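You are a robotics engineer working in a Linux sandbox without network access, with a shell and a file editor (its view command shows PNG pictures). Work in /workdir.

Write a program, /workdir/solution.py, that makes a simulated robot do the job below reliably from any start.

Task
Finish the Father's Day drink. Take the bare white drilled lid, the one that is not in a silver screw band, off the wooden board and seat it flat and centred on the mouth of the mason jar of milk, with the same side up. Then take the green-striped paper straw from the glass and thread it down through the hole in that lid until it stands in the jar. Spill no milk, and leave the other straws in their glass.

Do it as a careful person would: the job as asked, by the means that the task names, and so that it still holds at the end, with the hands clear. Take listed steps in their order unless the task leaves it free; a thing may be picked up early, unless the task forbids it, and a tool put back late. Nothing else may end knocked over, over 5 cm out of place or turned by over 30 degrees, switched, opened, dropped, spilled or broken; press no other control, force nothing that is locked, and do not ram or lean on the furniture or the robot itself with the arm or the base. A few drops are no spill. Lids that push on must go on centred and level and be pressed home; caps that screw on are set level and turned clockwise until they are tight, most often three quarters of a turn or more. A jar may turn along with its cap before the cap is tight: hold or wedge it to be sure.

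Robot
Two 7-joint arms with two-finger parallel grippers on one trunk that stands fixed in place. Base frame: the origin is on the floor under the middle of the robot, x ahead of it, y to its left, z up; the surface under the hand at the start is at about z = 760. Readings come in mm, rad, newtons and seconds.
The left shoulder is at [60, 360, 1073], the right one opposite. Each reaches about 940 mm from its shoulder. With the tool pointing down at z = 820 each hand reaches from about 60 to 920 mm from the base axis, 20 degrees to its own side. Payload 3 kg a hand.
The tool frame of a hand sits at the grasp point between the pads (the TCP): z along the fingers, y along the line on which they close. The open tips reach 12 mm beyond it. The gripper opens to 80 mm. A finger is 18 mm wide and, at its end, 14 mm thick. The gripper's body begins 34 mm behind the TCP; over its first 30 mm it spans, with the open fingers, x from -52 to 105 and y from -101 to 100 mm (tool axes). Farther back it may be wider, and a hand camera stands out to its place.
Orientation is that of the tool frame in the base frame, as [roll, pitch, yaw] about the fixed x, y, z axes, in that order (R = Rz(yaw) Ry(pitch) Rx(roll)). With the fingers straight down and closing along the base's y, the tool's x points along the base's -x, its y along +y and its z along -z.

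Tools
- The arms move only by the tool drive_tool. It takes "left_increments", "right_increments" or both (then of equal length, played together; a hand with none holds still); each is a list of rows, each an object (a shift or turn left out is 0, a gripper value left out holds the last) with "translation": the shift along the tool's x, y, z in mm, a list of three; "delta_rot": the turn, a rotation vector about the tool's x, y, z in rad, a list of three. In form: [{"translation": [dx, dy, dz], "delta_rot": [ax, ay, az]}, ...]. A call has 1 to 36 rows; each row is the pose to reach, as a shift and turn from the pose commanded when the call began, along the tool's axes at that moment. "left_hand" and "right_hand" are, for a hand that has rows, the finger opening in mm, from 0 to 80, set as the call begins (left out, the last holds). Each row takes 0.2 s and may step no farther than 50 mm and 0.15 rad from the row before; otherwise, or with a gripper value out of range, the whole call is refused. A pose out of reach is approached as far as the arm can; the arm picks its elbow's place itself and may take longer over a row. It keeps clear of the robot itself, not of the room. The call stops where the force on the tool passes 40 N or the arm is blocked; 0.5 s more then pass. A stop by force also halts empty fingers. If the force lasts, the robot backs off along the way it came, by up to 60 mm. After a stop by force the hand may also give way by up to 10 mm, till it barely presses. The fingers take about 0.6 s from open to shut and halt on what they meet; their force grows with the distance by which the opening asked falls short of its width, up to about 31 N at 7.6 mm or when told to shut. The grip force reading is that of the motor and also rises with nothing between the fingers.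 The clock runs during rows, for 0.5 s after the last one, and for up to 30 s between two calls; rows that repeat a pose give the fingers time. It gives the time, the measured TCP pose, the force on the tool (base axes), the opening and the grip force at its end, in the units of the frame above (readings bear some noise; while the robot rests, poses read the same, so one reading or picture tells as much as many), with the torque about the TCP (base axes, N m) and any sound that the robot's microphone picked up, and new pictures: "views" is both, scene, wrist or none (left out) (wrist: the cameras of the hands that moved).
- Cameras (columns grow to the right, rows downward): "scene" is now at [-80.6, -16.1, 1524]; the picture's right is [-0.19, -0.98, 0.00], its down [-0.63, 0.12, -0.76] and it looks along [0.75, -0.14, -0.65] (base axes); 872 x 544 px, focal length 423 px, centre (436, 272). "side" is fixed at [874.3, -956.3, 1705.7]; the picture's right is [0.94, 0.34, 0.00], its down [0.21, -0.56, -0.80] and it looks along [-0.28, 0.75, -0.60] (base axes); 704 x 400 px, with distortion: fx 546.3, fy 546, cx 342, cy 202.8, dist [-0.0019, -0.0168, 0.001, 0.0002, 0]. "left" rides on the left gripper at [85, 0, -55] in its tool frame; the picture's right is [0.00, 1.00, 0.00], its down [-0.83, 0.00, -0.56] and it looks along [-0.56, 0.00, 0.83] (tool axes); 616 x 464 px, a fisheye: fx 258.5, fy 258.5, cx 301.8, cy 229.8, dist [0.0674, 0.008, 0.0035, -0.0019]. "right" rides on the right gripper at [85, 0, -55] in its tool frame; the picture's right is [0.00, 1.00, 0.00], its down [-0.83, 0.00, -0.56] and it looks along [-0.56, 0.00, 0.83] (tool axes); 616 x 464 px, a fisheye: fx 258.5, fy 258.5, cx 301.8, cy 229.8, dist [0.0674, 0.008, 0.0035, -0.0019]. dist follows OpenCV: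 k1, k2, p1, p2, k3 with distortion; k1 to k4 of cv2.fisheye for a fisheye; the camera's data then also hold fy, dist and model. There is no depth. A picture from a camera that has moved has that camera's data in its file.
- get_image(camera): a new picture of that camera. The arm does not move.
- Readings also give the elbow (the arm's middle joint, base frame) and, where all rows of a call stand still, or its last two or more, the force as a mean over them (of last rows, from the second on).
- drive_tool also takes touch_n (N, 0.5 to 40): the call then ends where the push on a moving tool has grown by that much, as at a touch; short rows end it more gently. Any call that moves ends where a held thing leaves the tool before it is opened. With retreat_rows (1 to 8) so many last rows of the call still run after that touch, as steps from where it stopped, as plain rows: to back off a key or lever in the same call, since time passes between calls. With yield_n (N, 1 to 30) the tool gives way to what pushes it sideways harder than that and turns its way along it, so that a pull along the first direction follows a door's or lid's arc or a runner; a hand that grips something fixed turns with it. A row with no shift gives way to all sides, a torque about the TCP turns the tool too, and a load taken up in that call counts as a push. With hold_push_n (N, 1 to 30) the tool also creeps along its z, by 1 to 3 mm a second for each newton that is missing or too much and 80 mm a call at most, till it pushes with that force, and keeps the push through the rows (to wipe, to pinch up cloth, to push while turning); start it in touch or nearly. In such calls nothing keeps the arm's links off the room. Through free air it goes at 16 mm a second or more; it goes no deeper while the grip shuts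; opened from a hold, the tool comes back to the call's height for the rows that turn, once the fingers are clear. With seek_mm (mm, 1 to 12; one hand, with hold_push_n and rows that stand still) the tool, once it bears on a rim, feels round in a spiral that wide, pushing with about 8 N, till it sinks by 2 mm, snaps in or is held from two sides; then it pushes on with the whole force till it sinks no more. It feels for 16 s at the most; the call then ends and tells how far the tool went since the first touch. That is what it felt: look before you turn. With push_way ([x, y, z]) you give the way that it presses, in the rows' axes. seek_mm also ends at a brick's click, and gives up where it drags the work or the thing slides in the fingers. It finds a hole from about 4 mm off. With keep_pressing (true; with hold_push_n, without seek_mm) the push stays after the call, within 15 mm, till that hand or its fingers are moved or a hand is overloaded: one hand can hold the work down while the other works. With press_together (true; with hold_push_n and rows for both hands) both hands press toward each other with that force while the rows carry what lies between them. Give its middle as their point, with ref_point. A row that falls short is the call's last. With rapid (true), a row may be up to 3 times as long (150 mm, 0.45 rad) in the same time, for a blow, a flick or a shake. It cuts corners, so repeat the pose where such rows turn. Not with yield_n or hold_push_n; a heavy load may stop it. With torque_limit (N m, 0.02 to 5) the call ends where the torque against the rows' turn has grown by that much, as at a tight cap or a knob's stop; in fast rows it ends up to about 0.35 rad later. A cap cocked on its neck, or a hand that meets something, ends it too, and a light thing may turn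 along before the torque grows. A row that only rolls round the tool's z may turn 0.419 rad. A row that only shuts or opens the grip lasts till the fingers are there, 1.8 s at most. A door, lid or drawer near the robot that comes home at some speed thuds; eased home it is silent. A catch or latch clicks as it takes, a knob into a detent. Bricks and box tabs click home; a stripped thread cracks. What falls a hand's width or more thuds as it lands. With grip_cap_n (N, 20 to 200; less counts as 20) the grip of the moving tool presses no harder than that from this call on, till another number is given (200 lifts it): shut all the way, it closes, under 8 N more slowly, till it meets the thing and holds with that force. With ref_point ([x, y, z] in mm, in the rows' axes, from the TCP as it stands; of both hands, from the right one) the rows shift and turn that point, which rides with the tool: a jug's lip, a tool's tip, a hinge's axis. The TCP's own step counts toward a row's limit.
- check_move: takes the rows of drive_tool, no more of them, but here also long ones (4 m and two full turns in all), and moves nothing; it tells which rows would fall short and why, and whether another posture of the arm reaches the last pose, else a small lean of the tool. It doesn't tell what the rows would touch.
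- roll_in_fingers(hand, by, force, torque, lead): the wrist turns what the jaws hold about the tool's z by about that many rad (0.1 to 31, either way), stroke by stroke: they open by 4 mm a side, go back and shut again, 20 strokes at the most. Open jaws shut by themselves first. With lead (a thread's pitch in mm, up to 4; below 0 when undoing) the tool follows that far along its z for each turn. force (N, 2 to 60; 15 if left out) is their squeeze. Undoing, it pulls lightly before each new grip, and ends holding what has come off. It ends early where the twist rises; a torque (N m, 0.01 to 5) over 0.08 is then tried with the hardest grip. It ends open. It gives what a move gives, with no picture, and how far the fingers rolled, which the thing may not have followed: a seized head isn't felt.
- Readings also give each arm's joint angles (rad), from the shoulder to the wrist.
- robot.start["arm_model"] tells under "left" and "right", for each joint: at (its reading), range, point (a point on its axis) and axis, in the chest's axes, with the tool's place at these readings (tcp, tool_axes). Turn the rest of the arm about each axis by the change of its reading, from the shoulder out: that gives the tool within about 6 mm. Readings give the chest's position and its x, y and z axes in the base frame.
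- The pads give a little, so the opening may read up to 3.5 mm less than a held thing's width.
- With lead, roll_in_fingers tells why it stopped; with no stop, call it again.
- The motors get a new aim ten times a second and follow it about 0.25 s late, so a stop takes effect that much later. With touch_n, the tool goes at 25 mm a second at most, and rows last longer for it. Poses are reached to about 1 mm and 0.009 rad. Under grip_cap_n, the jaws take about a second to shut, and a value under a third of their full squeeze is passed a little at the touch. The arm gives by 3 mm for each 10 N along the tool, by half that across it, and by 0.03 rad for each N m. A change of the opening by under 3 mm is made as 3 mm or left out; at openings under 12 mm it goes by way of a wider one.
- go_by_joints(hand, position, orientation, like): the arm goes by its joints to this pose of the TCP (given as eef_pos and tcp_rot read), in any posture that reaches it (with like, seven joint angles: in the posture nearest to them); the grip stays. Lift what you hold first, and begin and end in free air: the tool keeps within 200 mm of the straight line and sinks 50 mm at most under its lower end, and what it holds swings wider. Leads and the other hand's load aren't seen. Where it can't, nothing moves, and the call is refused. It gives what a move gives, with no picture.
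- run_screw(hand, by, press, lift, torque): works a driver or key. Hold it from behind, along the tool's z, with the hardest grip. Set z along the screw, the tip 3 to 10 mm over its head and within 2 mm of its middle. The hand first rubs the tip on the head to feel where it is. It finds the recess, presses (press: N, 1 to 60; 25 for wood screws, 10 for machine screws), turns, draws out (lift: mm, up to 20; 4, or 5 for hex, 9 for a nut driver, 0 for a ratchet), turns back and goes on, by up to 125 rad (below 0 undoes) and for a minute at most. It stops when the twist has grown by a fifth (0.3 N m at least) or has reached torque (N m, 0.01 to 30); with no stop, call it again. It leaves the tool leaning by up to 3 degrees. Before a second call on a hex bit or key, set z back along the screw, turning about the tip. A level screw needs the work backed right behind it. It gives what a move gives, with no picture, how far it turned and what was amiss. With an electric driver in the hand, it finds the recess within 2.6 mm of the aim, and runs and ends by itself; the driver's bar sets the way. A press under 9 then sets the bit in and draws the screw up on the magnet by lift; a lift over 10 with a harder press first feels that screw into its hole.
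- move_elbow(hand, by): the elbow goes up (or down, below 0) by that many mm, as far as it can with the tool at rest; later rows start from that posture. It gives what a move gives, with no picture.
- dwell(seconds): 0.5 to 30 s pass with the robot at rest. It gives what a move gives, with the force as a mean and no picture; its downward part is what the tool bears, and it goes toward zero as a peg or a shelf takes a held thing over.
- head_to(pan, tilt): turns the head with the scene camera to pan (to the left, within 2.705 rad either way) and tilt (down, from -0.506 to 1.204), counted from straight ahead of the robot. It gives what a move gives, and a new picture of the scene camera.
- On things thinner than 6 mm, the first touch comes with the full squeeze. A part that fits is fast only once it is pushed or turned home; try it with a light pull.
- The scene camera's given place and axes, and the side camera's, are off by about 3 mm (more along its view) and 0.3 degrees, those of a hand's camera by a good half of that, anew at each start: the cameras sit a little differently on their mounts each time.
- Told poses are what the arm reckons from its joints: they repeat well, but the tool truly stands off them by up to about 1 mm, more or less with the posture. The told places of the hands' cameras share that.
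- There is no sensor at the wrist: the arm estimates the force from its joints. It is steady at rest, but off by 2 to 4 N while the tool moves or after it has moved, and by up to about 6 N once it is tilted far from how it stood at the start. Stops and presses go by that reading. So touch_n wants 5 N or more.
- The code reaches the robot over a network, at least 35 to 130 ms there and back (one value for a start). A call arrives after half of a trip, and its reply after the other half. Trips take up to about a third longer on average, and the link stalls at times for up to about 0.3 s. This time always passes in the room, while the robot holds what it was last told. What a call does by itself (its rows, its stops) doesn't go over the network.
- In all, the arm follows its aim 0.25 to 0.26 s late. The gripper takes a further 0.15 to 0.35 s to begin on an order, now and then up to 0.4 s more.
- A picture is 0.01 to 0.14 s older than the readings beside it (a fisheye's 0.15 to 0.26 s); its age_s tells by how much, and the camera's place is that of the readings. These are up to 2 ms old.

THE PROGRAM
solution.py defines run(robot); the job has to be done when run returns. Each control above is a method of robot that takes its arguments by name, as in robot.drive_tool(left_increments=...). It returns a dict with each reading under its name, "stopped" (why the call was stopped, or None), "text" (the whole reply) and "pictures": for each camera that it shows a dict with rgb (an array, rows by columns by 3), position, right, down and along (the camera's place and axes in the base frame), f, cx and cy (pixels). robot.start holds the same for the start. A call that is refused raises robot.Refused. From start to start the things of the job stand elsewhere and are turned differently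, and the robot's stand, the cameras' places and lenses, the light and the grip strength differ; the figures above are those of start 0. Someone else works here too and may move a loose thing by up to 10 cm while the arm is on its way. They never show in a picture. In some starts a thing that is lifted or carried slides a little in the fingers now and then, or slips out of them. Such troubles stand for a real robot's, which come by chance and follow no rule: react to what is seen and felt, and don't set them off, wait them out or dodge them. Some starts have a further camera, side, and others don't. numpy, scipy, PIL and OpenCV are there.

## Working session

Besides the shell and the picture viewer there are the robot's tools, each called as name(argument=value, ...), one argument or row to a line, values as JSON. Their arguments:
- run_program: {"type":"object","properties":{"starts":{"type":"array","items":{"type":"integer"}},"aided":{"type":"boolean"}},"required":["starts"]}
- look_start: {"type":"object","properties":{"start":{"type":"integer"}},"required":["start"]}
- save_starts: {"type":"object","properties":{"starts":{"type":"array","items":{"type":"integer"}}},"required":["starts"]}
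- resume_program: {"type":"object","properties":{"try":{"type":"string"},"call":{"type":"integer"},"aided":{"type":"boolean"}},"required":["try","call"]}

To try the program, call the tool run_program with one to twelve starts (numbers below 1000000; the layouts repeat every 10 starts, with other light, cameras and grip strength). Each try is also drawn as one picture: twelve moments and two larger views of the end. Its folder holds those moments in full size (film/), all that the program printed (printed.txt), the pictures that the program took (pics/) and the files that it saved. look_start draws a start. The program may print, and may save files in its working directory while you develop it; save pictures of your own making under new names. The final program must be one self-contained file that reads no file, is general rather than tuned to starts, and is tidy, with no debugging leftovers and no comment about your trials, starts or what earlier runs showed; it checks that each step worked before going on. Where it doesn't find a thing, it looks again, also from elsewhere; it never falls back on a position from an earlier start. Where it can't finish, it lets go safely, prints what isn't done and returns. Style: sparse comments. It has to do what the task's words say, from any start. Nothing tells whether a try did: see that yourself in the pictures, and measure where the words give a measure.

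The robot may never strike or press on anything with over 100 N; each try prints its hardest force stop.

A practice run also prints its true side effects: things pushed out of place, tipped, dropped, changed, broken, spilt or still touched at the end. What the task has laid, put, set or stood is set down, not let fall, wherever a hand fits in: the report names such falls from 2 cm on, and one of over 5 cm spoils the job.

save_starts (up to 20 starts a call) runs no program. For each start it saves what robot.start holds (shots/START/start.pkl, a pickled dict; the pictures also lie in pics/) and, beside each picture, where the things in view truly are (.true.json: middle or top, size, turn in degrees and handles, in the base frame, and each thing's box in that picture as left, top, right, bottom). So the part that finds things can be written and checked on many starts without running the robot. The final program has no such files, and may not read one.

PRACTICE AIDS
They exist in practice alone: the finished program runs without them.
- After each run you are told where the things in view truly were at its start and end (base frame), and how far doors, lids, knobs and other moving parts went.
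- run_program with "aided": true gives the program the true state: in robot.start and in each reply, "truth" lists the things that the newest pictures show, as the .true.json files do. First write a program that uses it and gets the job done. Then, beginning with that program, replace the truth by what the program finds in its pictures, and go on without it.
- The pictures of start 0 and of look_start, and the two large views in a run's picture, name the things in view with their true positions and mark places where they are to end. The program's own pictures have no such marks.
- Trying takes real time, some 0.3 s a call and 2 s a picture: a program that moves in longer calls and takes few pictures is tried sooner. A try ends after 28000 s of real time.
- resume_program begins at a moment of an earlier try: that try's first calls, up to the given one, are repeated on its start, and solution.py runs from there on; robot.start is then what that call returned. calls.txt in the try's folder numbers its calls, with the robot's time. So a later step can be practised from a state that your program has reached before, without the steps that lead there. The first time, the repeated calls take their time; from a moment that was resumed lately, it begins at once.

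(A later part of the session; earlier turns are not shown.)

View /workdir/pics/a.png

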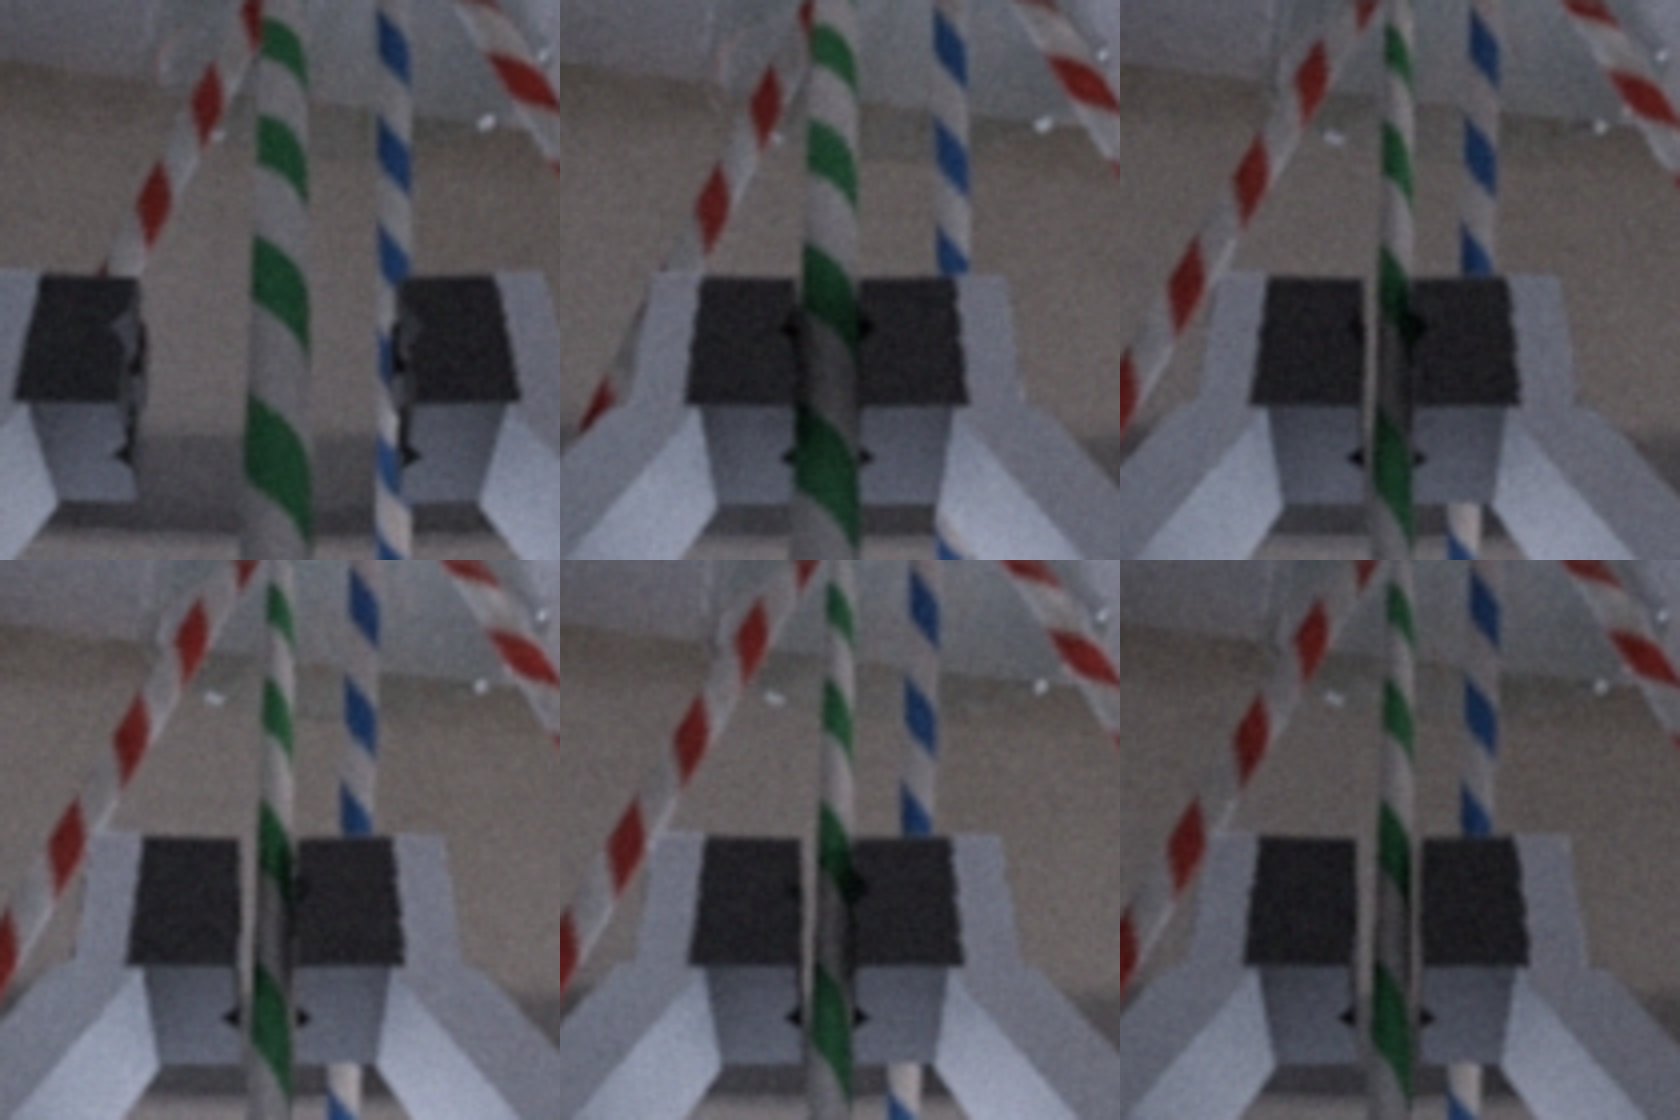

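```bash
cd /workdir && ls runs | tr '\n' ' '; for f in $(ls runs/*/printed.txt | head -60); do n=$(wc -c < $f); echo "$f $n $(head -c 110 $f | tr '\n' '|')"; done | cut -c1-160 | head -60
```

```text
002_start9 003_start1 004_start0 005_start0 005_start2 006_start0 006_start2 007_start0 007_start2 007_start4 007_start5 008_start0 008_start2 008_start4 009_start0 010_start0 010_start1 010_start2 010_start3 010_start4 010_start5 011_start0 011_start1 011_start2 011_start3 011_start4 011_start5 012_start0 012_start1 013_start20 013_start21 013_start22 014_start20 014_start21 015_start21 016_start21 017_start21 017_start22 017_start23 017_start24 017_start25 017_start26 017_start27 017_start28 017_start29 018_start28 019_start21 020_start21 021_start28 022_start22 022_start23 022_start24 022_start25 022_start26 022_start27 022_start29 023_start0 023_start2 023_start20 023_start21 023_start25 023_start4 024_start0 024_start22 024_start23 024_start28 025_start0 026_start0 026_start22 026_start23 026_start28 027_start0 027_start24 027_start26 027_start27 027_start28 027_start29 028_start0 028_start24 029_start22 029_start23 029_start26 029_start27 029_start28 030_start0 030_start21 030_start22 030_start23 030_start24 030_start25 030_start26 030_start27 030_start28 030_start29 031_start2 031_start21 031_start25 032_start25 033_start21 033_start25 033_start28 034_start25 035_start21 035_start24 035_start28 035_start29 036_start30 036_start31 036_start32 036_start33 036_start36 036_start37 037_start31 038_start21 039_start40 039_start41 039_start42 039_start48 039_start49 040_start49 041_start49 runs/003_start1/printed.txt 20230 <class 'list'> [{'name': 'drilled jar lid', 'centre': [650.0, 220.0, 795.0], 'size': [68.0, 68.0, 4.0], 'yaw':
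runs/004_start0/printed.txt 4274 move right [ 450 -480 1150] -> [ 449.3 -480.4 1149.3] rot err 0.003 F [-2.0, 0.5, -1.0] open 80.1 0.0 None|mov
runs/005_start0/printed.txt 10098 move left [550. 170. 855.] -> [550.  170.  854.4] rot err 0.006 F [0.1, -0.5, 1.0] open 80.1 0.1 None|move lef
runs/005_start2/printed.txt 10092 move left [550. 220. 855.] -> [549.4 219.9 854.6] rot err 0.003 F [1.0, -1.4, 0.1] open 79.9 0.0 None|move lef
runs/006_start0/printed.txt 1940 free 7.0 14.3 (7.0, 0.1, None) 7.0|free 6.8 13.8 (7.8, 0.0, None) 7.8|free 6.6 13.8 (7.5, 0.2, None) 7.5|free 
runs/006_start2/printed.txt 1933 free 7.0 14.1 (7.8, 0.2, None) 7.8|free 6.8 14.1 (7.8, 0.1, None) 7.8|free 6.6 13.7 (7.4, 0.0, None) 7.4|free 
runs/007_start0/printed.txt 807 move right [ 767.7 -263.5 1056.1] -> [ 767.2 -263.7 1055.8] rot err 0.002 F [-1.5, -2.1, -2.9] open 20.3 0.1 N
runs/007_start2/printed.txt 1386 move right [ 767.7 -213.5 1056.1] -> [ 767.7 -213.2 1055.3] rot err 0.004 F [1.9, -0.2, -1.4] open 20.4 0.0 No
runs/007_start4/printed.txt 1628 move left [550. 220. 855.] -> [549.7 220.3 854.4] rot err 0.004 F [-0.9, 2.7, -2.4] open 80.0 0.0 None|move le
runs/007_start5/printed.txt 882 move right [ 817.7 -263.5 1056.1] -> [ 817.6 -262.8 1055.7] rot err 0.002 F [-0.5, -0.7, -0.6] open 20.3 0.1 N
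runs/008_start0/printed.txt 4066 move right [ 450 -480 1150] -> [ 449.4 -480.3 1149.7] rot err 0.003 F [-2.0, 0.6, -0.9] open 80.1 0.1 None|mov
runs/008_start2/printed.txt 4141 move right [ 450 -480 1150] -> [ 449.8 -480.6 1150.3] rot err 0.003 F [1.0, 0.8, -0.8] open 79.9 0.0 None|move
runs/008_start4/printed.txt 4131 move right [ 450 -480 1150] -> [ 450.1 -480.2 1150. ] rot err 0.002 F [-0.4, 1.1, 0.6] open 80.0 0.0 None|move
runs/009_start0/printed.txt 3517 {} 30 20 L [20.3, 20.3, 20.3, 20.3, 20.3, 20.3, 20.3] R [20.0, 20.0, 20.0, 20.0, 20.0, 20.0, 20.0] t [1.3, 1.4
runs/010_start0/printed.txt 293 RESULT 0 0 6.3 [(6.5, 0.1), (7.0, 0.1), (6.0, 0.0), (6.0, 0.0), (6.2, 0.0), (6.5, 0.1), (7.3, 0.1), (6.2, 0.0)
runs/010_start1/printed.txt 293 RESULT 1 1 6.0 [(7.0, 0.2), (5.9, 0.5), (5.9, 0.1), (5.9, 0.2), (5.9, 0.0), (5.9, 0.5), (5.9, 0.1), (5.9, 0.0)
runs/010_start2/printed.txt 293 RESULT 2 2 5.8 [(6.3, 0.1), (5.9, 2.6), (5.9, 0.5), (5.9, 0.3), (5.9, 0.2), (5.9, 0.1), (6.3, 0.0), (6.3, 0.1)
runs/010_start3/printed.txt 101 RESULT 3 3 3.5 [(4.5, 5.0), (4.5, 3.8), (4.5, 3.5), (4.5, 3.9)] ([903.0, -225.0, 857.0], -137.0, 26)|
runs/010_start4/printed.txt 101 RESULT 4 4 3.5 [(5.9, 0.9), (3.9, 2.6), (5.1, 0.0), (6.2, 0.0)] ([853.0, -175.0, 857.0], -138.0, 26)|
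runs/010_start5/printed.txt 156 RESULT 5 5 two-stage [(6.7, 0.0), (4.8, 9.2), (5.7, 0.1), (4.6, 8.8), (5.1, 0.0), (4.4, 22.7), (6.7, 0.1), (4.
runs/011_start0/printed.txt 417 RESULT 0 5.9 [(6.5, 0.2, -153), (6.0, 2.6, -152), (6.0, 0.5, -152), (6.0, 0.0, -151), (6.0, 0.5, -151)]|RESULT
runs/011_start1/printed.txt 520 RESULT 1 5.9 [(7.0, 0.1, -153), (5.9, 0.7, -153), (5.9, 0.7, -153), (5.9, 0.1, -153), (5.9, 0.5, -153)]|RESULT
runs/011_start2/printed.txt 625 RESULT 2 5.9 [(6.3, 0.1, -153), (6.7, 0.0, -153), (5.9, 0.9, -153), (5.9, 0.3, -153), (5.9, 0.4, -152)]|RESULT
runs/011_start3/printed.txt 416 RESULT 3 5.9 [(5.4, 0.1, -158), (5.4, 1.2, -158), (5.4, 0.6, -158), (5.4, 0.8, -158), (5.4, 1.7, -158)]|RESULT
runs/011_start4/printed.txt 520 RESULT 4 5.9 [(6.2, 0.1, -153), (7.0, 0.1, -153), (5.9, 0.0, -153), (5.5, 0.4, -158), (5.5, 1.5, -158)]|RESULT
runs/011_start5/printed.txt 625 RESULT 5 5.9 [(6.7, 0.0, -153), (5.5, 0.3, -156), (5.5, 1.3, -157), (5.5, 1.2, -158), (5.5, 1.9, -159)]|RESULT
runs/012_start0/printed.txt 4069 move left [ 450  350 1100] -> [ 449.6  350.  1099.9] rot err 0.001 F [0.5, -1.1, 1.2] open 80.1 0.0 None|move 
runs/012_start1/printed.txt 4140 move left [ 450  350 1100] -> [ 449.6  350.3 1100.4] rot err 0.002 F [1.8, 0.4, 0.6] open 80.1 0.0 None|move r
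runs/013_start20/printed.txt 907 start [550. 170. 795.] [461. -98. 821.] [[852.0, -226.0, 858.0]]|Traceback (most recent call last):|  File "<f
runs/013_start21/printed.txt 910 start [650. 220. 795.] [ 604. -231.  821.] [[952.0, -176.0, 858.0]]|Traceback (most recent call last):|  File 
runs/013_start22/printed.txt 910 start [550. 220. 795.] [ 466. -124.  821.] [[852.0, -176.0, 858.0]]|Traceback (most recent call last):|  File 
runs/014_start20/printed.txt 1630 start [550. 170. 795.] [461. -98. 821.] [[852.0, -226.0, 858.0]]|lid [550. 170. 795.] [550. 170. 795.]|  off l
runs/014_start21/printed.txt 991 start [650. 220. 795.] [ 604. -231.  821.] [[952.0, -176.0, 858.0]]|lid [650. 220. 795.] [650. 220. 795.]|  of
runs/015_start21/printed.txt 2690 begin [649.6 220.4 805.5] 79.9 0.0 [ 1.  -0.4  1.9] ([650.0, 220.0, 795.0], -90.0, 0)|at 0.0 [650.5 219.9 805.
runs/016_start21/printed.txt 984 64 0 (66.7, 18.1) (66.7, 17.9) [ 0.7  1.2 11.9] 0.0 0|64 5 (66.2, 18.2) (66.2, 17.6) [ 0.5  1.1 11.8] 0.0 0|64
runs/017_start21/printed.txt 883 held 64.8 18.0 ([649.0, 221.0, 820.0], -89.0, 0) 805.6999999999999|held 65.3 17.8 ([620.0, 156.0, 820.0], -89.
runs/017_start22/printed.txt 265 held 64.5 20.1 ([549.0, 220.0, 820.0], -90.0, 0) 805.5|  off left [ 405. -183. 1030.] by 58.7 0.287 [-0.7 -0.3
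runs/017_start23/printed.txt 266 held 64.4 20.9 ([599.0, 170.0, 820.0], -94.0, 0) 806.9|  off left [ 599.  170. 1030.] by 48.7 0.007 [-2.   1.1
runs/017_start24/printed.txt 278 held 64.6 17.9 ([550.0, 221.0, 820.0], -90.0, 0) 805.5999999999999|  off left [ 465. -235. 1030.] by 369.1 1.6
runs/017_start25/printed.txt 785 held 64.5 17.8 ([598.0, 171.0, 820.0], -94.0, 0) 805.8|held 64.5 17.2 ([513.0, -79.0, 930.0], 155.0, 0)|touch 
runs/017_start26/printed.txt 267 held 64.6 17.6 ([600.0, 220.0, 819.0], -90.0, 0) 805.0|  off left [ 438. -157. 1030.] by 78.6 0.397 [-1.3  1. 
runs/017_start27/printed.txt 260   off left [600. 170. 832.] by 0.2 0.004 [-1.9 -1.8 -1. ] stopped in row 4 (left hand): the held thing left th
runs/017_start28/printed.txt 264 held 64.6 18.2 ([550.0, 220.0, 820.0], -91.0, 0) 805.5|  off left [ 550.  220. 1030.] by 0.9 0.005 [-0.5  0.  
runs/017_start29/printed.txt 277 held 65.0 21.9 ([650.0, 171.0, 820.0], -91.0, 0) 807.0999999999999|  off left [ 636. -151. 1030.] by 171.7 0.9
runs/018_start28/printed.txt 1987   off left [560. 240. 818.] by 7.6 0.002 [-0.4  1.4 -0.8] stopped in row 9 (left hand): the held thing left th
runs/019_start21/printed.txt 772 62 0 15 [(64.6, 18.0), (0, 11, 0), (1, 11, 0), (0, 11, 0), (0, 11, 0), (1, 11, 0), (0, 11, 0)]|62 0 0 [(61.7, 
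runs/020_start21/printed.txt 1140 62 0 15 [(64.6, 18.0), (1, 11, 0), (1, 11, 0), (1, 11, 0), (1, 11, 0), (0, 10, 0), (0, 11, 0)]|62 0 0 [(66.7, 
runs/021_start28/printed.txt 1340 dragged 64.6 16.0 (1, -1, 12, 0)|open (0, 0, 13, 0) ([469.0, 98.0, 795.0], -90.0, 0)|down [470.   98.3 790.3] 
runs/022_start22/printed.txt 506   off left [470.  98. 830.] by 15.9 0.002 [-0.3  0.8 -1.4] stopped in row 3 (left hand): the held thing left t
runs/022_start23/printed.txt 262   off left [520.  48. 830.] by 0.5 0.005 [-2.3  1.1 -0.2] stopped in row 5 (left hand): the held thing left th
runs/022_start24/printed.txt 259 [(3.1,), (-2, -8, -11, 15, -91), (4, (138, -20, 35, 0, -54)), 'LOST'] 4|  off left [550. 320. 830.] by 0.6 0.0
runs/022_start25/printed.txt 139 [(0.1,), (-6, 5, -4, 4, -90), (4, (117, -26, 35, 0, -128)), 'LOST'] 4|[(4.6,), (-1, -1, -7, 3, -120), (4, (-2,
runs/022_start26/printed.txt 190   off left [520.  98. 830.] by 0.2 0.003 [-0.8  1.   1. ] stopped in row 5 (left hand): the held thing left th
runs/022_start27/printed.txt 381   off left [600. 270. 830.] by 0.9 0.003 [-1.  -0.1 -1.3] stopped in row 5 (left hand): the held thing left th
runs/022_start29/printed.txt 70 [(1.3,), (2, 6, -8, 16, -89), (4, (192, -53, 68, 180, 39)), 'LOST'] 4|
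runs/023_start0/printed.txt 110 [((66.8, 18.2), 8, 'LOST'), ((64.5, 17.9), 4, 'LOST'), ((66.8, 18.6), 24, 'LOST'), ((64.5, 18.2), 8, 'LOST')]|
runs/023_start2/printed.txt 113 [((66.6, 19.4), 25, 'kept'), ((64.8, 19.2), 25, 'kept'), ((66.6, 19.4), 25, 'kept'), ((64.4, 19.6), 25, 'kept'
runs/023_start20/printed.txt 113 [((66.6, 20.4), 26, 'kept'), ((64.6, 17.0), 26, 'kept'), ((66.6, 20.5), 16, 'LOST'), ((64.6, 18.1), 18, 'LOST'
runs/023_start21/printed.txt 113 [((66.7, 21.8), 26, 'kept'), ((64.6, 17.8), 26, 'kept'), ((66.7, 22.4), 26, 'kept'), ((64.6, 18.5), 26, 'kept'
runs/023_start25/printed.txt 113 [((66.5, 25.8), 27, 'kept'), ((64.5, 17.4), 27, 'kept'), ((66.5, 26.1), 27, 'kept'), ((64.5, 17.9), 27, 'kept'
```

```bash
cd /workdir && cat runs/006_start0/printed.txt | head -60 | cut -c1-100 | paste - - - | cut -c1-200; for r in 007_start2 007_start4 007_start5; do grep -v "^move" runs/$r/printed.txt | cut -c1-150; done; cat runs/009_start0/printed.txt | cut -c1-200; cat runs/010_*/printed.txt runs/011_*/printed.txt | cut -c1-260
```

```text
free 7.0 14.3 (7.0, 0.1, None) 7.0	free 6.8 13.8 (7.8, 0.0, None) 7.8	free 6.6 13.8 (7.5, 0.2, None) 7.5
free 6.4 13.5 (7.0, 0.0, None) 7.0	free 6.2 14.0 (6.0, 0.1, None) 6.0	free 6.0 14.0 (6.0, 0.1, None) 6.0
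free 5.8 14.0 (6.0, 0.1, None) 6.0	free 5.6 14.0 (6.2, 0.0, None) 6.2	free 5.4 14.3 (6.2, 0.1, None) 6.2
free 5.2 14.3 (4.7, 0.1, None) 4.7	free 5.0 13.5 (5.2, 0.1, None) 5.2	free 4.8 14.3 (4.7, 0.0, None) 4.7
free 4.6 13.5 (5.2, 0.0, None) 5.2	free 4.4 14.0 (4.4, 0.0, None) 4.4	free 4.2 14.3 (4.4, 0.0, None) 4.4
free 4.0 13.5 (3.1, 0.0, None) 3.1	free from 10: 6.0 10.1 (6.5, 0.0, None)	free from 10: 6.0 10.4 (7.0, 0.1, None)
free from 10: 6.0 9.9 (6.5, 0.1, None)	free from 10: 5.5 9.4 (6.5, 0.0, None)	free from 10: 5.5 9.1 (6.0, 0.1, None)
free from 10: 5.5 10.1 (6.2, 0.1, None)	direct 6.0 (6.2, 0.0, None) 85.3	direct 5.8 (6.2, 0.1, None) 86.4
direct 5.6 (6.2, 0.1, None) 87.6	direct 5.4 (6.2, 0.1, None) 88.7	direct 5.2 (6.2, 0.1, None) 89.9
direct 5.0 (6.2, 0.1, None) 91.0	cap 6.0 (6.5, 0.1, None) 94.4	cap 5.6 (7.3, 0.1, None) 97.5
cap 5.2 (5.2, 0.0, None) 100.8	t: 100.8	left_eef_pos: [494.3, 159.0, 1197.1]
left_tcp_rot: [-3.141, 0.0, -3.142]	left_ft_force: [0.0, 0.1, 0.2]	left_mean force: [-0.02, 0.11, 0.26]
left_moment: [0.0, 0.02, 0.01]	left_opening: 80.1	left_grip_force: 0.1
left_joint angles: [0.246, -0.265, 0.166, 2.032, 0.044, 1.372, 0.396]	left_elbow: [52.2, 347.9, 1399.0]	right_eef_pos: [483.9, -255.7, 1167.6]
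right_tcp_rot: [-3.141, 0.002, 3.141]	right_ft_force: [-0.2, 0.1, -0.1]	right_mean force: [-0.16, 0.15, -0.07]
right_moment: [0.05, 0.01, -0.01]	right_opening: 5.2	right_grip_force: 0.0
right_joint angles: [0.129, -0.393, 0.096, 2.229, 0.038, 1.302, 0.208]	right_elbow: [14.9, -357.8, 1396.0]	right joints allow a turn about the tool's z of: [2.793, -4.887]
chest position: [-0.1, -0.1, 1073.0]	chest axes: [[1.0, 0.0, 0.0], [0.0, 1.0, 0.0], [0.0, 0.0, 1.0]]	head pan, tilt: [-0.19, 0.702]
t: 10.6
left_eef_pos: [622.2, 149.9, 1111.6]
left_tcp_rot: [3.141, -0.002, -3.14]
left_ft_force: [0.6, -0.3, 1.6]
left_mean force: [0.62, -0.29, 1.63]
left_moment: [0.2, 0.1, 0.18]
left_opening: 79.9
left_grip_force: 0.1
left_joint angles: [0.241, 0.134, 0.122, 1.794, -0.016, 1.216, 0.37]
left_elbow: [177.0, 320.9, 1375.0]
right_eef_pos: [819.3, -190.9, 935.8]
right_tcp_rot: [-3.093, 0.436, -2.609]
right_ft_force: [3.0, 0.8, -1.4]
right_mean force: [2.96, 0.75, -1.17]
right_moment: [-0.06, 0.15, 0.06]
right_opening: 11.5
right_grip_force: 0.1
right_joint angles: [0.101, 0.684, 0.131, 1.578, 0.033, 0.457, -0.361]
right_elbow: [320.9, -322.0, 1266.0]
chest position: [0.1, -0.2, 1073.0]
chest axes: [[1.0, 0.0, 0.0], [0.0, 1.0, 0.0], [0.0, 0.0, 1.0]]
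head pan, tilt: [0.124, 0.901]
fingers rolled: -0.105
strokes: 1
([853.0, -175.0, 857.0], -139.0, 27, [6.0, 6.0, 197.0])
([853.0, -175.0, 857.0], -139.0, 27, [6.0, 6.0, 197.0])
67.6 [(67.9, 0.1), (67.9, 0.0), (67.9, 0.0), (67.9, 0.2), (67.9, 0.0), (67.9, 0.1), (67.9, 0.1), (67.9, 0.1), (67.9, 0.1), (67.9, 0.0)] ([550.0, 220.0
67.3 [(67.5, 1.3), (67.5, 1.0), (67.5, 0.1), (67.5, 0.0), (67.5, 0.1), (67.5, 0.1), (67.5, 0.0), (67.5, 0.1), (67.5, 0.1), (67.5, 0.0)] ([550.0, 219.0
67.1 [(67.5, 0.1), (67.5, 0.0), (67.5, 0.0), (67.5, 0.0), (67.5, 0.1), (67.5, 0.0), (67.5, 0.0), (67.5, 0.0), (67.5, 0.1), (67.5, 0.2)] ([550.0, 219.0
66.9 [(67.5, 2.9), (66.3, 31.9), (67.5, 2.8), (66.3, 31.6), (67.5, 3.5), (66.3, 31.0), (67.5, 3.2), (66.3, 31.0), (67.5, 3.7), (66.3, 31.9)] ([550.0, 
66.7 [(66.3, 32.1), (66.3, 32.4), (66.3, 31.7), (66.3, 32.5), (66.3, 32.2), (66.3, 32.2), (66.3, 32.1), (66.3, 32.1), (66.3, 31.7), (66.3, 32.6)] ([55
(6.7, 0.1, None) ([903.0, -226.0, 858.0], -153.0, 26, [6.0, 6.0, 197.0])
(5.9, 1.1, None) ([903.0, -225.0, 857.0], -153.0, 27, [6.0, 6.0, 197.0])
([848.0, -249.0, 988.0], -153.0, 27, [6.0, 6.0, 197.0])
([602.0, -199.0, 1064.0], -160.0, 2, [6.0, 6.0, 197.0])
5.9 1.2 ([602.0, -199.0, 1064.0], -160.0, 2, [6.0, 6.0, 197.0])
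{} 30 20 L [20.3, 20.3, 20.3, 20.3, 20.3, 20.3, 20.3] R [20.0, 20.0, 20.0, 20.0, 20.0, 20.0, 20.0] t [1.3, 1.4, 1.4, 1.2, 1.2, 1.3, 1.4] (30.4, 29.9, 1.2)
{} 20 14 L [14.3, 14.3, 14.3, 14.3, 14.3, 14.3, 14.3] R [13.8, 13.8, 13.8, 13.8, 13.8, 13.8, 13.8] t [1.4, 1.2, 1.3, 1.3, 1.4, 1.4, 1.2] (20.3, 20.0, 1.1)
{} 20 12 L [12.5, 12.5, 12.5, 12.5, 12.5, 12.5, 12.5] R [12.0, 12.0, 12.0, 12.0, 12.0, 12.0, 12.0] t [1.3, 1.3, 1.4, 1.2, 1.2, 1.4, 1.4] (20.3, 20.0, 1.1)
{} 20 10 L [10.4, 10.4, 10.4, 10.4, 10.4, 10.4, 10.4] R [9.6, 9.6, 10.4, 10.4, 10.4, 10.4, 10.4] t [1.3, 1.3, 1.4, 1.4, 1.4, 1.4, 1.3] (20.3, 20.5, 1.2)
{} 20 8 L [8.8, 7.8, 7.3, 8.6, 7.5, 9.1, 7.8] R [9.1, 8.1, 7.8, 7.8, 7.8, 7.5, 7.3] t [1.3, 1.2, 1.6, 1.4, 1.1, 1.3, 1.3] (20.0, 19.5, 1.2)
{} 20 7.4 L [7.8, 7.8, 7.5, 7.0, 7.8, 7.8, 7.3] R [8.3, 6.8, 7.3, 6.5, 7.3, 6.5, 7.0] t [1.3, 1.4, 1.4, 1.3, 1.3, 1.4, 1.4] (19.8, 19.5, 1.1)
{} 20 6 L [6.8, 5.5, 6.8, 5.5, 5.2, 6.0, 6.2] R [6.2, 6.5, 6.8, 5.7, 5.2, 6.5, 4.9] t [1.2, 1.4, 1.5, 1.4, 1.4, 1.4, 1.6] (20.0, 19.5, 1.1)
{} 12.5 6 L [6.5, 6.8, 5.7, 5.5, 6.8, 5.7, 5.2] R [6.0, 6.0, 6.0, 6.0, 6.0, 6.0, 6.2] t [1.4, 1.3, 1.3, 1.3, 1.4, 1.4, 1.4] (12.5, 12.2, 0.9)
{} 9.5 6 L [6.2, 6.5, 5.7, 5.5, 5.7, 6.2, 5.2] R [6.5, 6.5, 5.7, 6.2, 5.2, 5.2, 6.5] t [1.7, 1.9, 1.5, 1.5, 1.4, 1.6, 1.5] (8.6, 10.1, 1.0)
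{} 40 6 L [6.2, 6.5, 6.8, 5.5, 7.0, 5.7, 5.5] R [7.0, 6.0, 6.0, 6.0, 6.0, 6.0, 6.0] t [1.3, 1.4, 1.4, 1.4, 1.3, 1.3, 1.4] (39.8, 39.8, 1.6)
steps [(6.4, (7.0, 7.8, 1.0)), (8, (7.0, 7.8, 0.9)), (6, (7.0, 7.8, 1.0)), (7.6, (7.0, 7.8, 0.9)), (5.9, (7.0, 5.7, 1.5)), (7.5, (7.0, 7.0, 1.5)), (5.5, (7.0, 7.0, 0.9)), (7.5, (7.0, 7.0, 1.0)), (5.0,
{'grip_cap_n': 20} 30 20 L [20.0, 20.0, 20.0, 20.0, 20.0, 20.0, 19.8] R [20.3, 20.3, 20.3, 20.3, 20.3, 20.0, 20.0] t [1.7, 1.6, 1.6, 1.4, 1.6, 1.3, 1.6] (29.9, 30.2, 1.0)
{'grip_cap_n': 20} 20 14 L [13.8, 13.8, 13.8, 13.8, 13.8, 13.8, 13.8] R [14.0, 14.0, 14.0, 14.0, 14.0, 14.0, 14.0] t [1.4, 1.4, 1.2, 1.3, 1.3, 1.3, 1.2] (19.8, 20.0, 1.0)
{'grip_cap_n': 20} 20 12 L [13.8, 13.8, 13.8, 13.8, 13.8, 12.5, 11.4] R [11.2, 12.0, 11.7, 10.9, 11.7, 13.8, 13.8] t [1.9, 1.4, 1.3, 1.8, 1.4, 1.4, 1.8] (20.3, 19.8, 1.2)
{'grip_cap_n': 20} 20 10 L [10.4, 10.4, 10.4, 10.4, 10.4, 10.4, 10.1] R [9.6, 9.1, 9.9, 9.9, 9.9, 9.9, 9.4] t [1.3, 1.3, 1.6, 1.6, 1.4, 1.3, 1.3] (20.3, 19.8, 1.2)
{'grip_cap_n': 20} 20 8 L [8.3, 8.6, 9.1, 8.1, 7.8, 7.5, 7.3] R [8.8, 7.5, 7.0, 7.8, 7.5, 9.1, 7.8] t [1.3, 1.5, 1.6, 1.4, 1.6, 1.5, 1.5] (19.5, 20.0, 1.2)
{'grip_cap_n': 20} 20 7.4 L [8.8, 7.5, 7.0, 8.3, 8.6, 7.3, 8.6] R [7.5, 7.3, 6.5, 6.5, 7.0, 8.1, 8.1] t [1.5, 1.3, 1.6, 1.6, 1.6, 1.4, 1.6] (20.3, 20.0, 1.3)
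{'grip_cap_n': 20} 20 6 L [7.3, 5.2, 5.2, 5.2, 6.8, 5.7, 7.0] R [6.0, 7.8, 7.5, 7.0, 6.2, 5.2, 4.9] t [2.2, 2.4, 2.3, 2.5, 2.3, 2.1, 2.6] (19.5, 20.3, 1.1)
{'grip_cap_n': 20} 12.5 6 L [6.0, 6.0, 6.2, 6.5, 5.2, 6.2, 6.5] R [6.0, 6.0, 6.0, 6.0, 6.2, 6.5, 5.2] t [1.3, 1.3, 1.2, 1.2, 1.4, 1.4, 1.4] (12.2, 12.5, 1.1)
{'grip_cap_n': 20} 9.5 6 L [6.0, 6.0, 5.7, 6.5, 5.2, 6.8, 5.2] R [6.2, 6.5, 6.5, 7.0, 6.5, 6.2, 6.5] t [2.7, 2.1, 1.6, 1.4, 1.5, 1.5, 1.5] (9.6, 10.1, 1.3)
{'grip_cap_n': 20} 40 6 L [6.8, 7.0, 5.7, 4.9, 6.0, 5.2, 6.2] R [7.0, 5.5, 6.5, 6.5, 6.2, 6.5, 6.8] t [3.4, 2.7, 3.3, 2.7, 3.2, 3.2, 3.5] (40.3, 40.3, 1.4)
steps [(6.4, (7.3, 7.5, 1.5)), (8, (7.3, 7.5, 1.0)), (6, (7.3, 7.5, 0.9)), (7.6, (7.3, 7.5, 1.0)), (5.9, (7.3, 7.5, 1.0)), (7.5, (7.3, 7.5, 0.9)), (5.5, (4.7, 5.2, 1.5)), (7.5, (7.5, 8.3, 1.4)), (5.0,
RESULT 0 0 6.3 [(6.5, 0.1), (7.0, 0.1), (6.0, 0.0), (6.0, 0.0), (6.2, 0.0), (6.5, 0.1), (7.3, 0.1), (6.2, 0.0), (6.5, 0.1), (7.3, 0.1), (6.5, 0.1), (7.0, 0.0), (6.0, 0.0), (6.0, 0.0), (6.0, 0.2), (6.0, 0.1), (6.0, 0.1), (5.7, 0.0), (5.5, 0.1), (7.0, 0.0)] ([85
RESULT 1 1 6.0 [(7.0, 0.2), (5.9, 0.5), (5.9, 0.1), (5.9, 0.2), (5.9, 0.0), (5.9, 0.5), (5.9, 0.1), (5.9, 0.0), (5.9, 0.1), (5.9, 0.2), (6.3, 0.1), (6.6, 0.0), (7.0, 0.0), (5.9, 0.2), (5.6, 0.4), (5.6, 0.1), (5.6, 1.4), (7.0, 0.2), (5.9, 0.1), (5.9, 0.1)] ([95
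RESULT 2 2 5.8 [(6.3, 0.1), (5.9, 2.6), (5.9, 0.5), (5.9, 0.3), (5.9, 0.2), (5.9, 0.1), (6.3, 0.0), (6.3, 0.1), (6.7, 0.0), (5.9, 1.6), (5.9, 0.3), (5.9, 0.3), (5.9, 0.1), (5.9, 0.0), (5.9, 0.2), (5.9, 0.1), (5.9, 0.1), (5.9, 0.0), (5.9, 0.0), (6.3, 0.1)] ([85
RESULT 3 3 3.5 [(4.5, 5.0), (4.5, 3.8), (4.5, 3.5), (4.5, 3.9)] ([903.0, -225.0, 857.0], -137.0, 26)
RESULT 4 4 3.5 [(5.9, 0.9), (3.9, 2.6), (5.1, 0.0), (6.2, 0.0)] ([853.0, -175.0, 857.0], -138.0, 26)
RESULT 5 5 two-stage [(6.7, 0.0), (4.8, 9.2), (5.7, 0.1), (4.6, 8.8), (5.1, 0.0), (4.4, 22.7), (6.7, 0.1), (4.2, 7.4)] ([903.0, -225.0, 858.0], -135.0, 26)
RESULT 0 5.9 [(6.5, 0.2, -153), (6.0, 2.6, -152), (6.0, 0.5, -152), (6.0, 0.0, -151), (6.0, 0.5, -151)]
RESULT 0 5.7 [(6.0, 0.4, -151), (6.0, 0.1, -149), (6.0, 0.0, -148), (6.0, 0.2, -148), (6.0, 0.2, -148)]
RESULT 0 5.5 [(6.0, 0.0, -148), (6.0, 0.0, -148), (6.0, 0.1, -148), (6.2, 0.0, -148), (6.5, 0.0, -148)]
RESULT 0 5.3 [(5.7, 3.0, -147), (4.4, 26.4, -149), (4.7, 0.9, -147), (5.2, 0.0, -147), (4.4, 0.7, -146)]
RESULT 1 5.9 [(7.0, 0.1, -153), (5.9, 0.7, -153), (5.9, 0.7, -153), (5.9, 0.1, -153), (5.9, 0.5, -153)]
RESULT 1 5.7 [(5.9, 0.0, -153), (5.9, 0.0, -153), (6.3, 0.0, -153), (6.6, 0.0, -153), (5.9, 3.4, -153)]
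RESULT 1 5.5 [(5.6, 0.0, -172), (5.2, 0.1, -172), (4.9, 0.1, -172), (5.6, 0.0, -172), (5.2, 0.1, -172)]
RESULT 1 5.3 [(6.3, 0.1, -172), (4.5, 0.1, -172), (4.9, 0.0, -172), (5.9, 0.0, -172), (5.9, 0.0, -172)]
RESULT 1 5.1 [(5.6, 0.0, -172), (5.2, 0.0, -172), (4.2, 0.2, -172), (4.5, 0.0, -172), (4.9, 0.1, -172)]
RESULT 2 5.9 [(6.3, 0.1, -153), (6.7, 0.0, -153), (5.9, 0.9, -153), (5.9, 0.3, -153), (5.9, 0.4, -152)]
RESULT 2 5.7 [(5.9, 0.1, -152), (5.9, 0.0, -151), (6.3, 0.0, -151), (6.7, 0.0, -151), (5.9, 2.1, -152)]
RESULT 2 5.5 [(5.9, 0.5, -153), (5.9, 0.1, -153), (4.1, 20.1, -144), (6.3, 0.0, -144), (4.8, 0.1, -144)]
RESULT 2 5.3 [(5.5, 0.1, -144), (5.5, 0.1, -144), (4.8, 0.1, -144), (5.5, 0.1, -144), (5.5, 0.1, -144)]
RESULT 2 5.1 [(4.8, 0.1, -144), (5.9, 0.2, -144), (5.5, 0.1, -144), (5.2, 0.0, -144), (4.4, 0.1, -144)]
RESULT 2 4.9 [(5.2, 0.0, -144), (4.4, 0.2, -136), (4.8, 0.0, -136), (5.5, 0.1, -136), (5.5, 0.0, -136)]
RESULT 3 5.9 [(5.4, 0.1, -158), (5.4, 1.2, -158), (5.4, 0.6, -158), (5.4, 0.8, -158), (5.4, 1.7, -158)]
RESULT 3 5.7 [(5.4, 1.1, -158), (5.4, 1.6, -158), (5.4, 1.3, -158), (5.4, 1.3, -158), (5.4, 1.4, -158)]
RESULT 3 5.5 [(5.7, 1.9, -161), (5.4, 0.9, -158), (5.4, 1.2, -158), (5.4, 1.3, -158), (5.4, 1.0, -157)]
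RESULT 3 5.3 [(5.4, 1.4, -158), (5.4, 1.5, -158), (5.4, 1.3, -158), (5.4, 1.0, -158), (5.4, 1.5, -157)]
RESULT 4 5.9 [(6.2, 0.1, -153), (7.0, 0.1, -153), (5.9, 0.0, -153), (5.5, 0.4, -158), (5.5, 1.5, -158)]
RESULT 4 5.7 [(5.5, 1.5, -158), (5.5, 2.3, -158), (5.5, 1.9, -158), (5.5, 2.1, -158), (5.5, 2.4, -158)]
RESULT 4 5.5 [(5.5, 1.9, -158), (5.5, 1.4, -158), (5.5, 1.9, -158), (5.5, 2.2, -158), (5.5, 2.1, -157)]
RESULT 4 5.3 [(5.5, 1.7, -158), (5.5, 2.1, -158), (5.5, 2.0, -158), (5.5, 1.8, -158), (5.5, 2.3, -157)]
RESULT 4 5.1 [(5.5, 2.2, -157), (5.5, 1.2, -157), (5.5, 1.8, -157), (5.5, 2.0, -157), (5.5, 2.3, -157)]
RESULT 5 5.9 [(6.7, 0.0, -153), (5.5, 0.3, -156), (5.5, 1.3, -157), (5.5, 1.2, -158), (5.5, 1.9, -159)]
RESULT 5 5.7 [(5.5, 1.2, -157), (5.5, 1.0, -157), (5.5, 1.6, -158), (5.5, 1.5, -158), (5.5, 1.3, -158)]
RESULT 5 5.5 [(5.5, 1.2, -158), (5.5, 1.3, -158), (5.5, 1.8, -158), (5.5, 1.0, -158), (5.5, 0.3, -158)]
RESULT 5 5.3 [(5.5, 0.8, -158), (5.5, 1.6, -158), (5.5, 1.2, -158), (5.5, 0.8, -158), (5.5, 1.4, -158)]
RESULT 5 5.1 [(5.5, 0.6, -158), (5.5, 0.7, -158), (5.5, 1.3, -158), (5.5, 1.3, -158), (5.5, 1.2, -158)]
RESULT 5 4.9 [(4.4, 21.3, -158), (4.6, 0.1, -158), (5.1, 0.1, -157), (4.6, 0.7, -158), (5.1, 0.0, -156)]
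```

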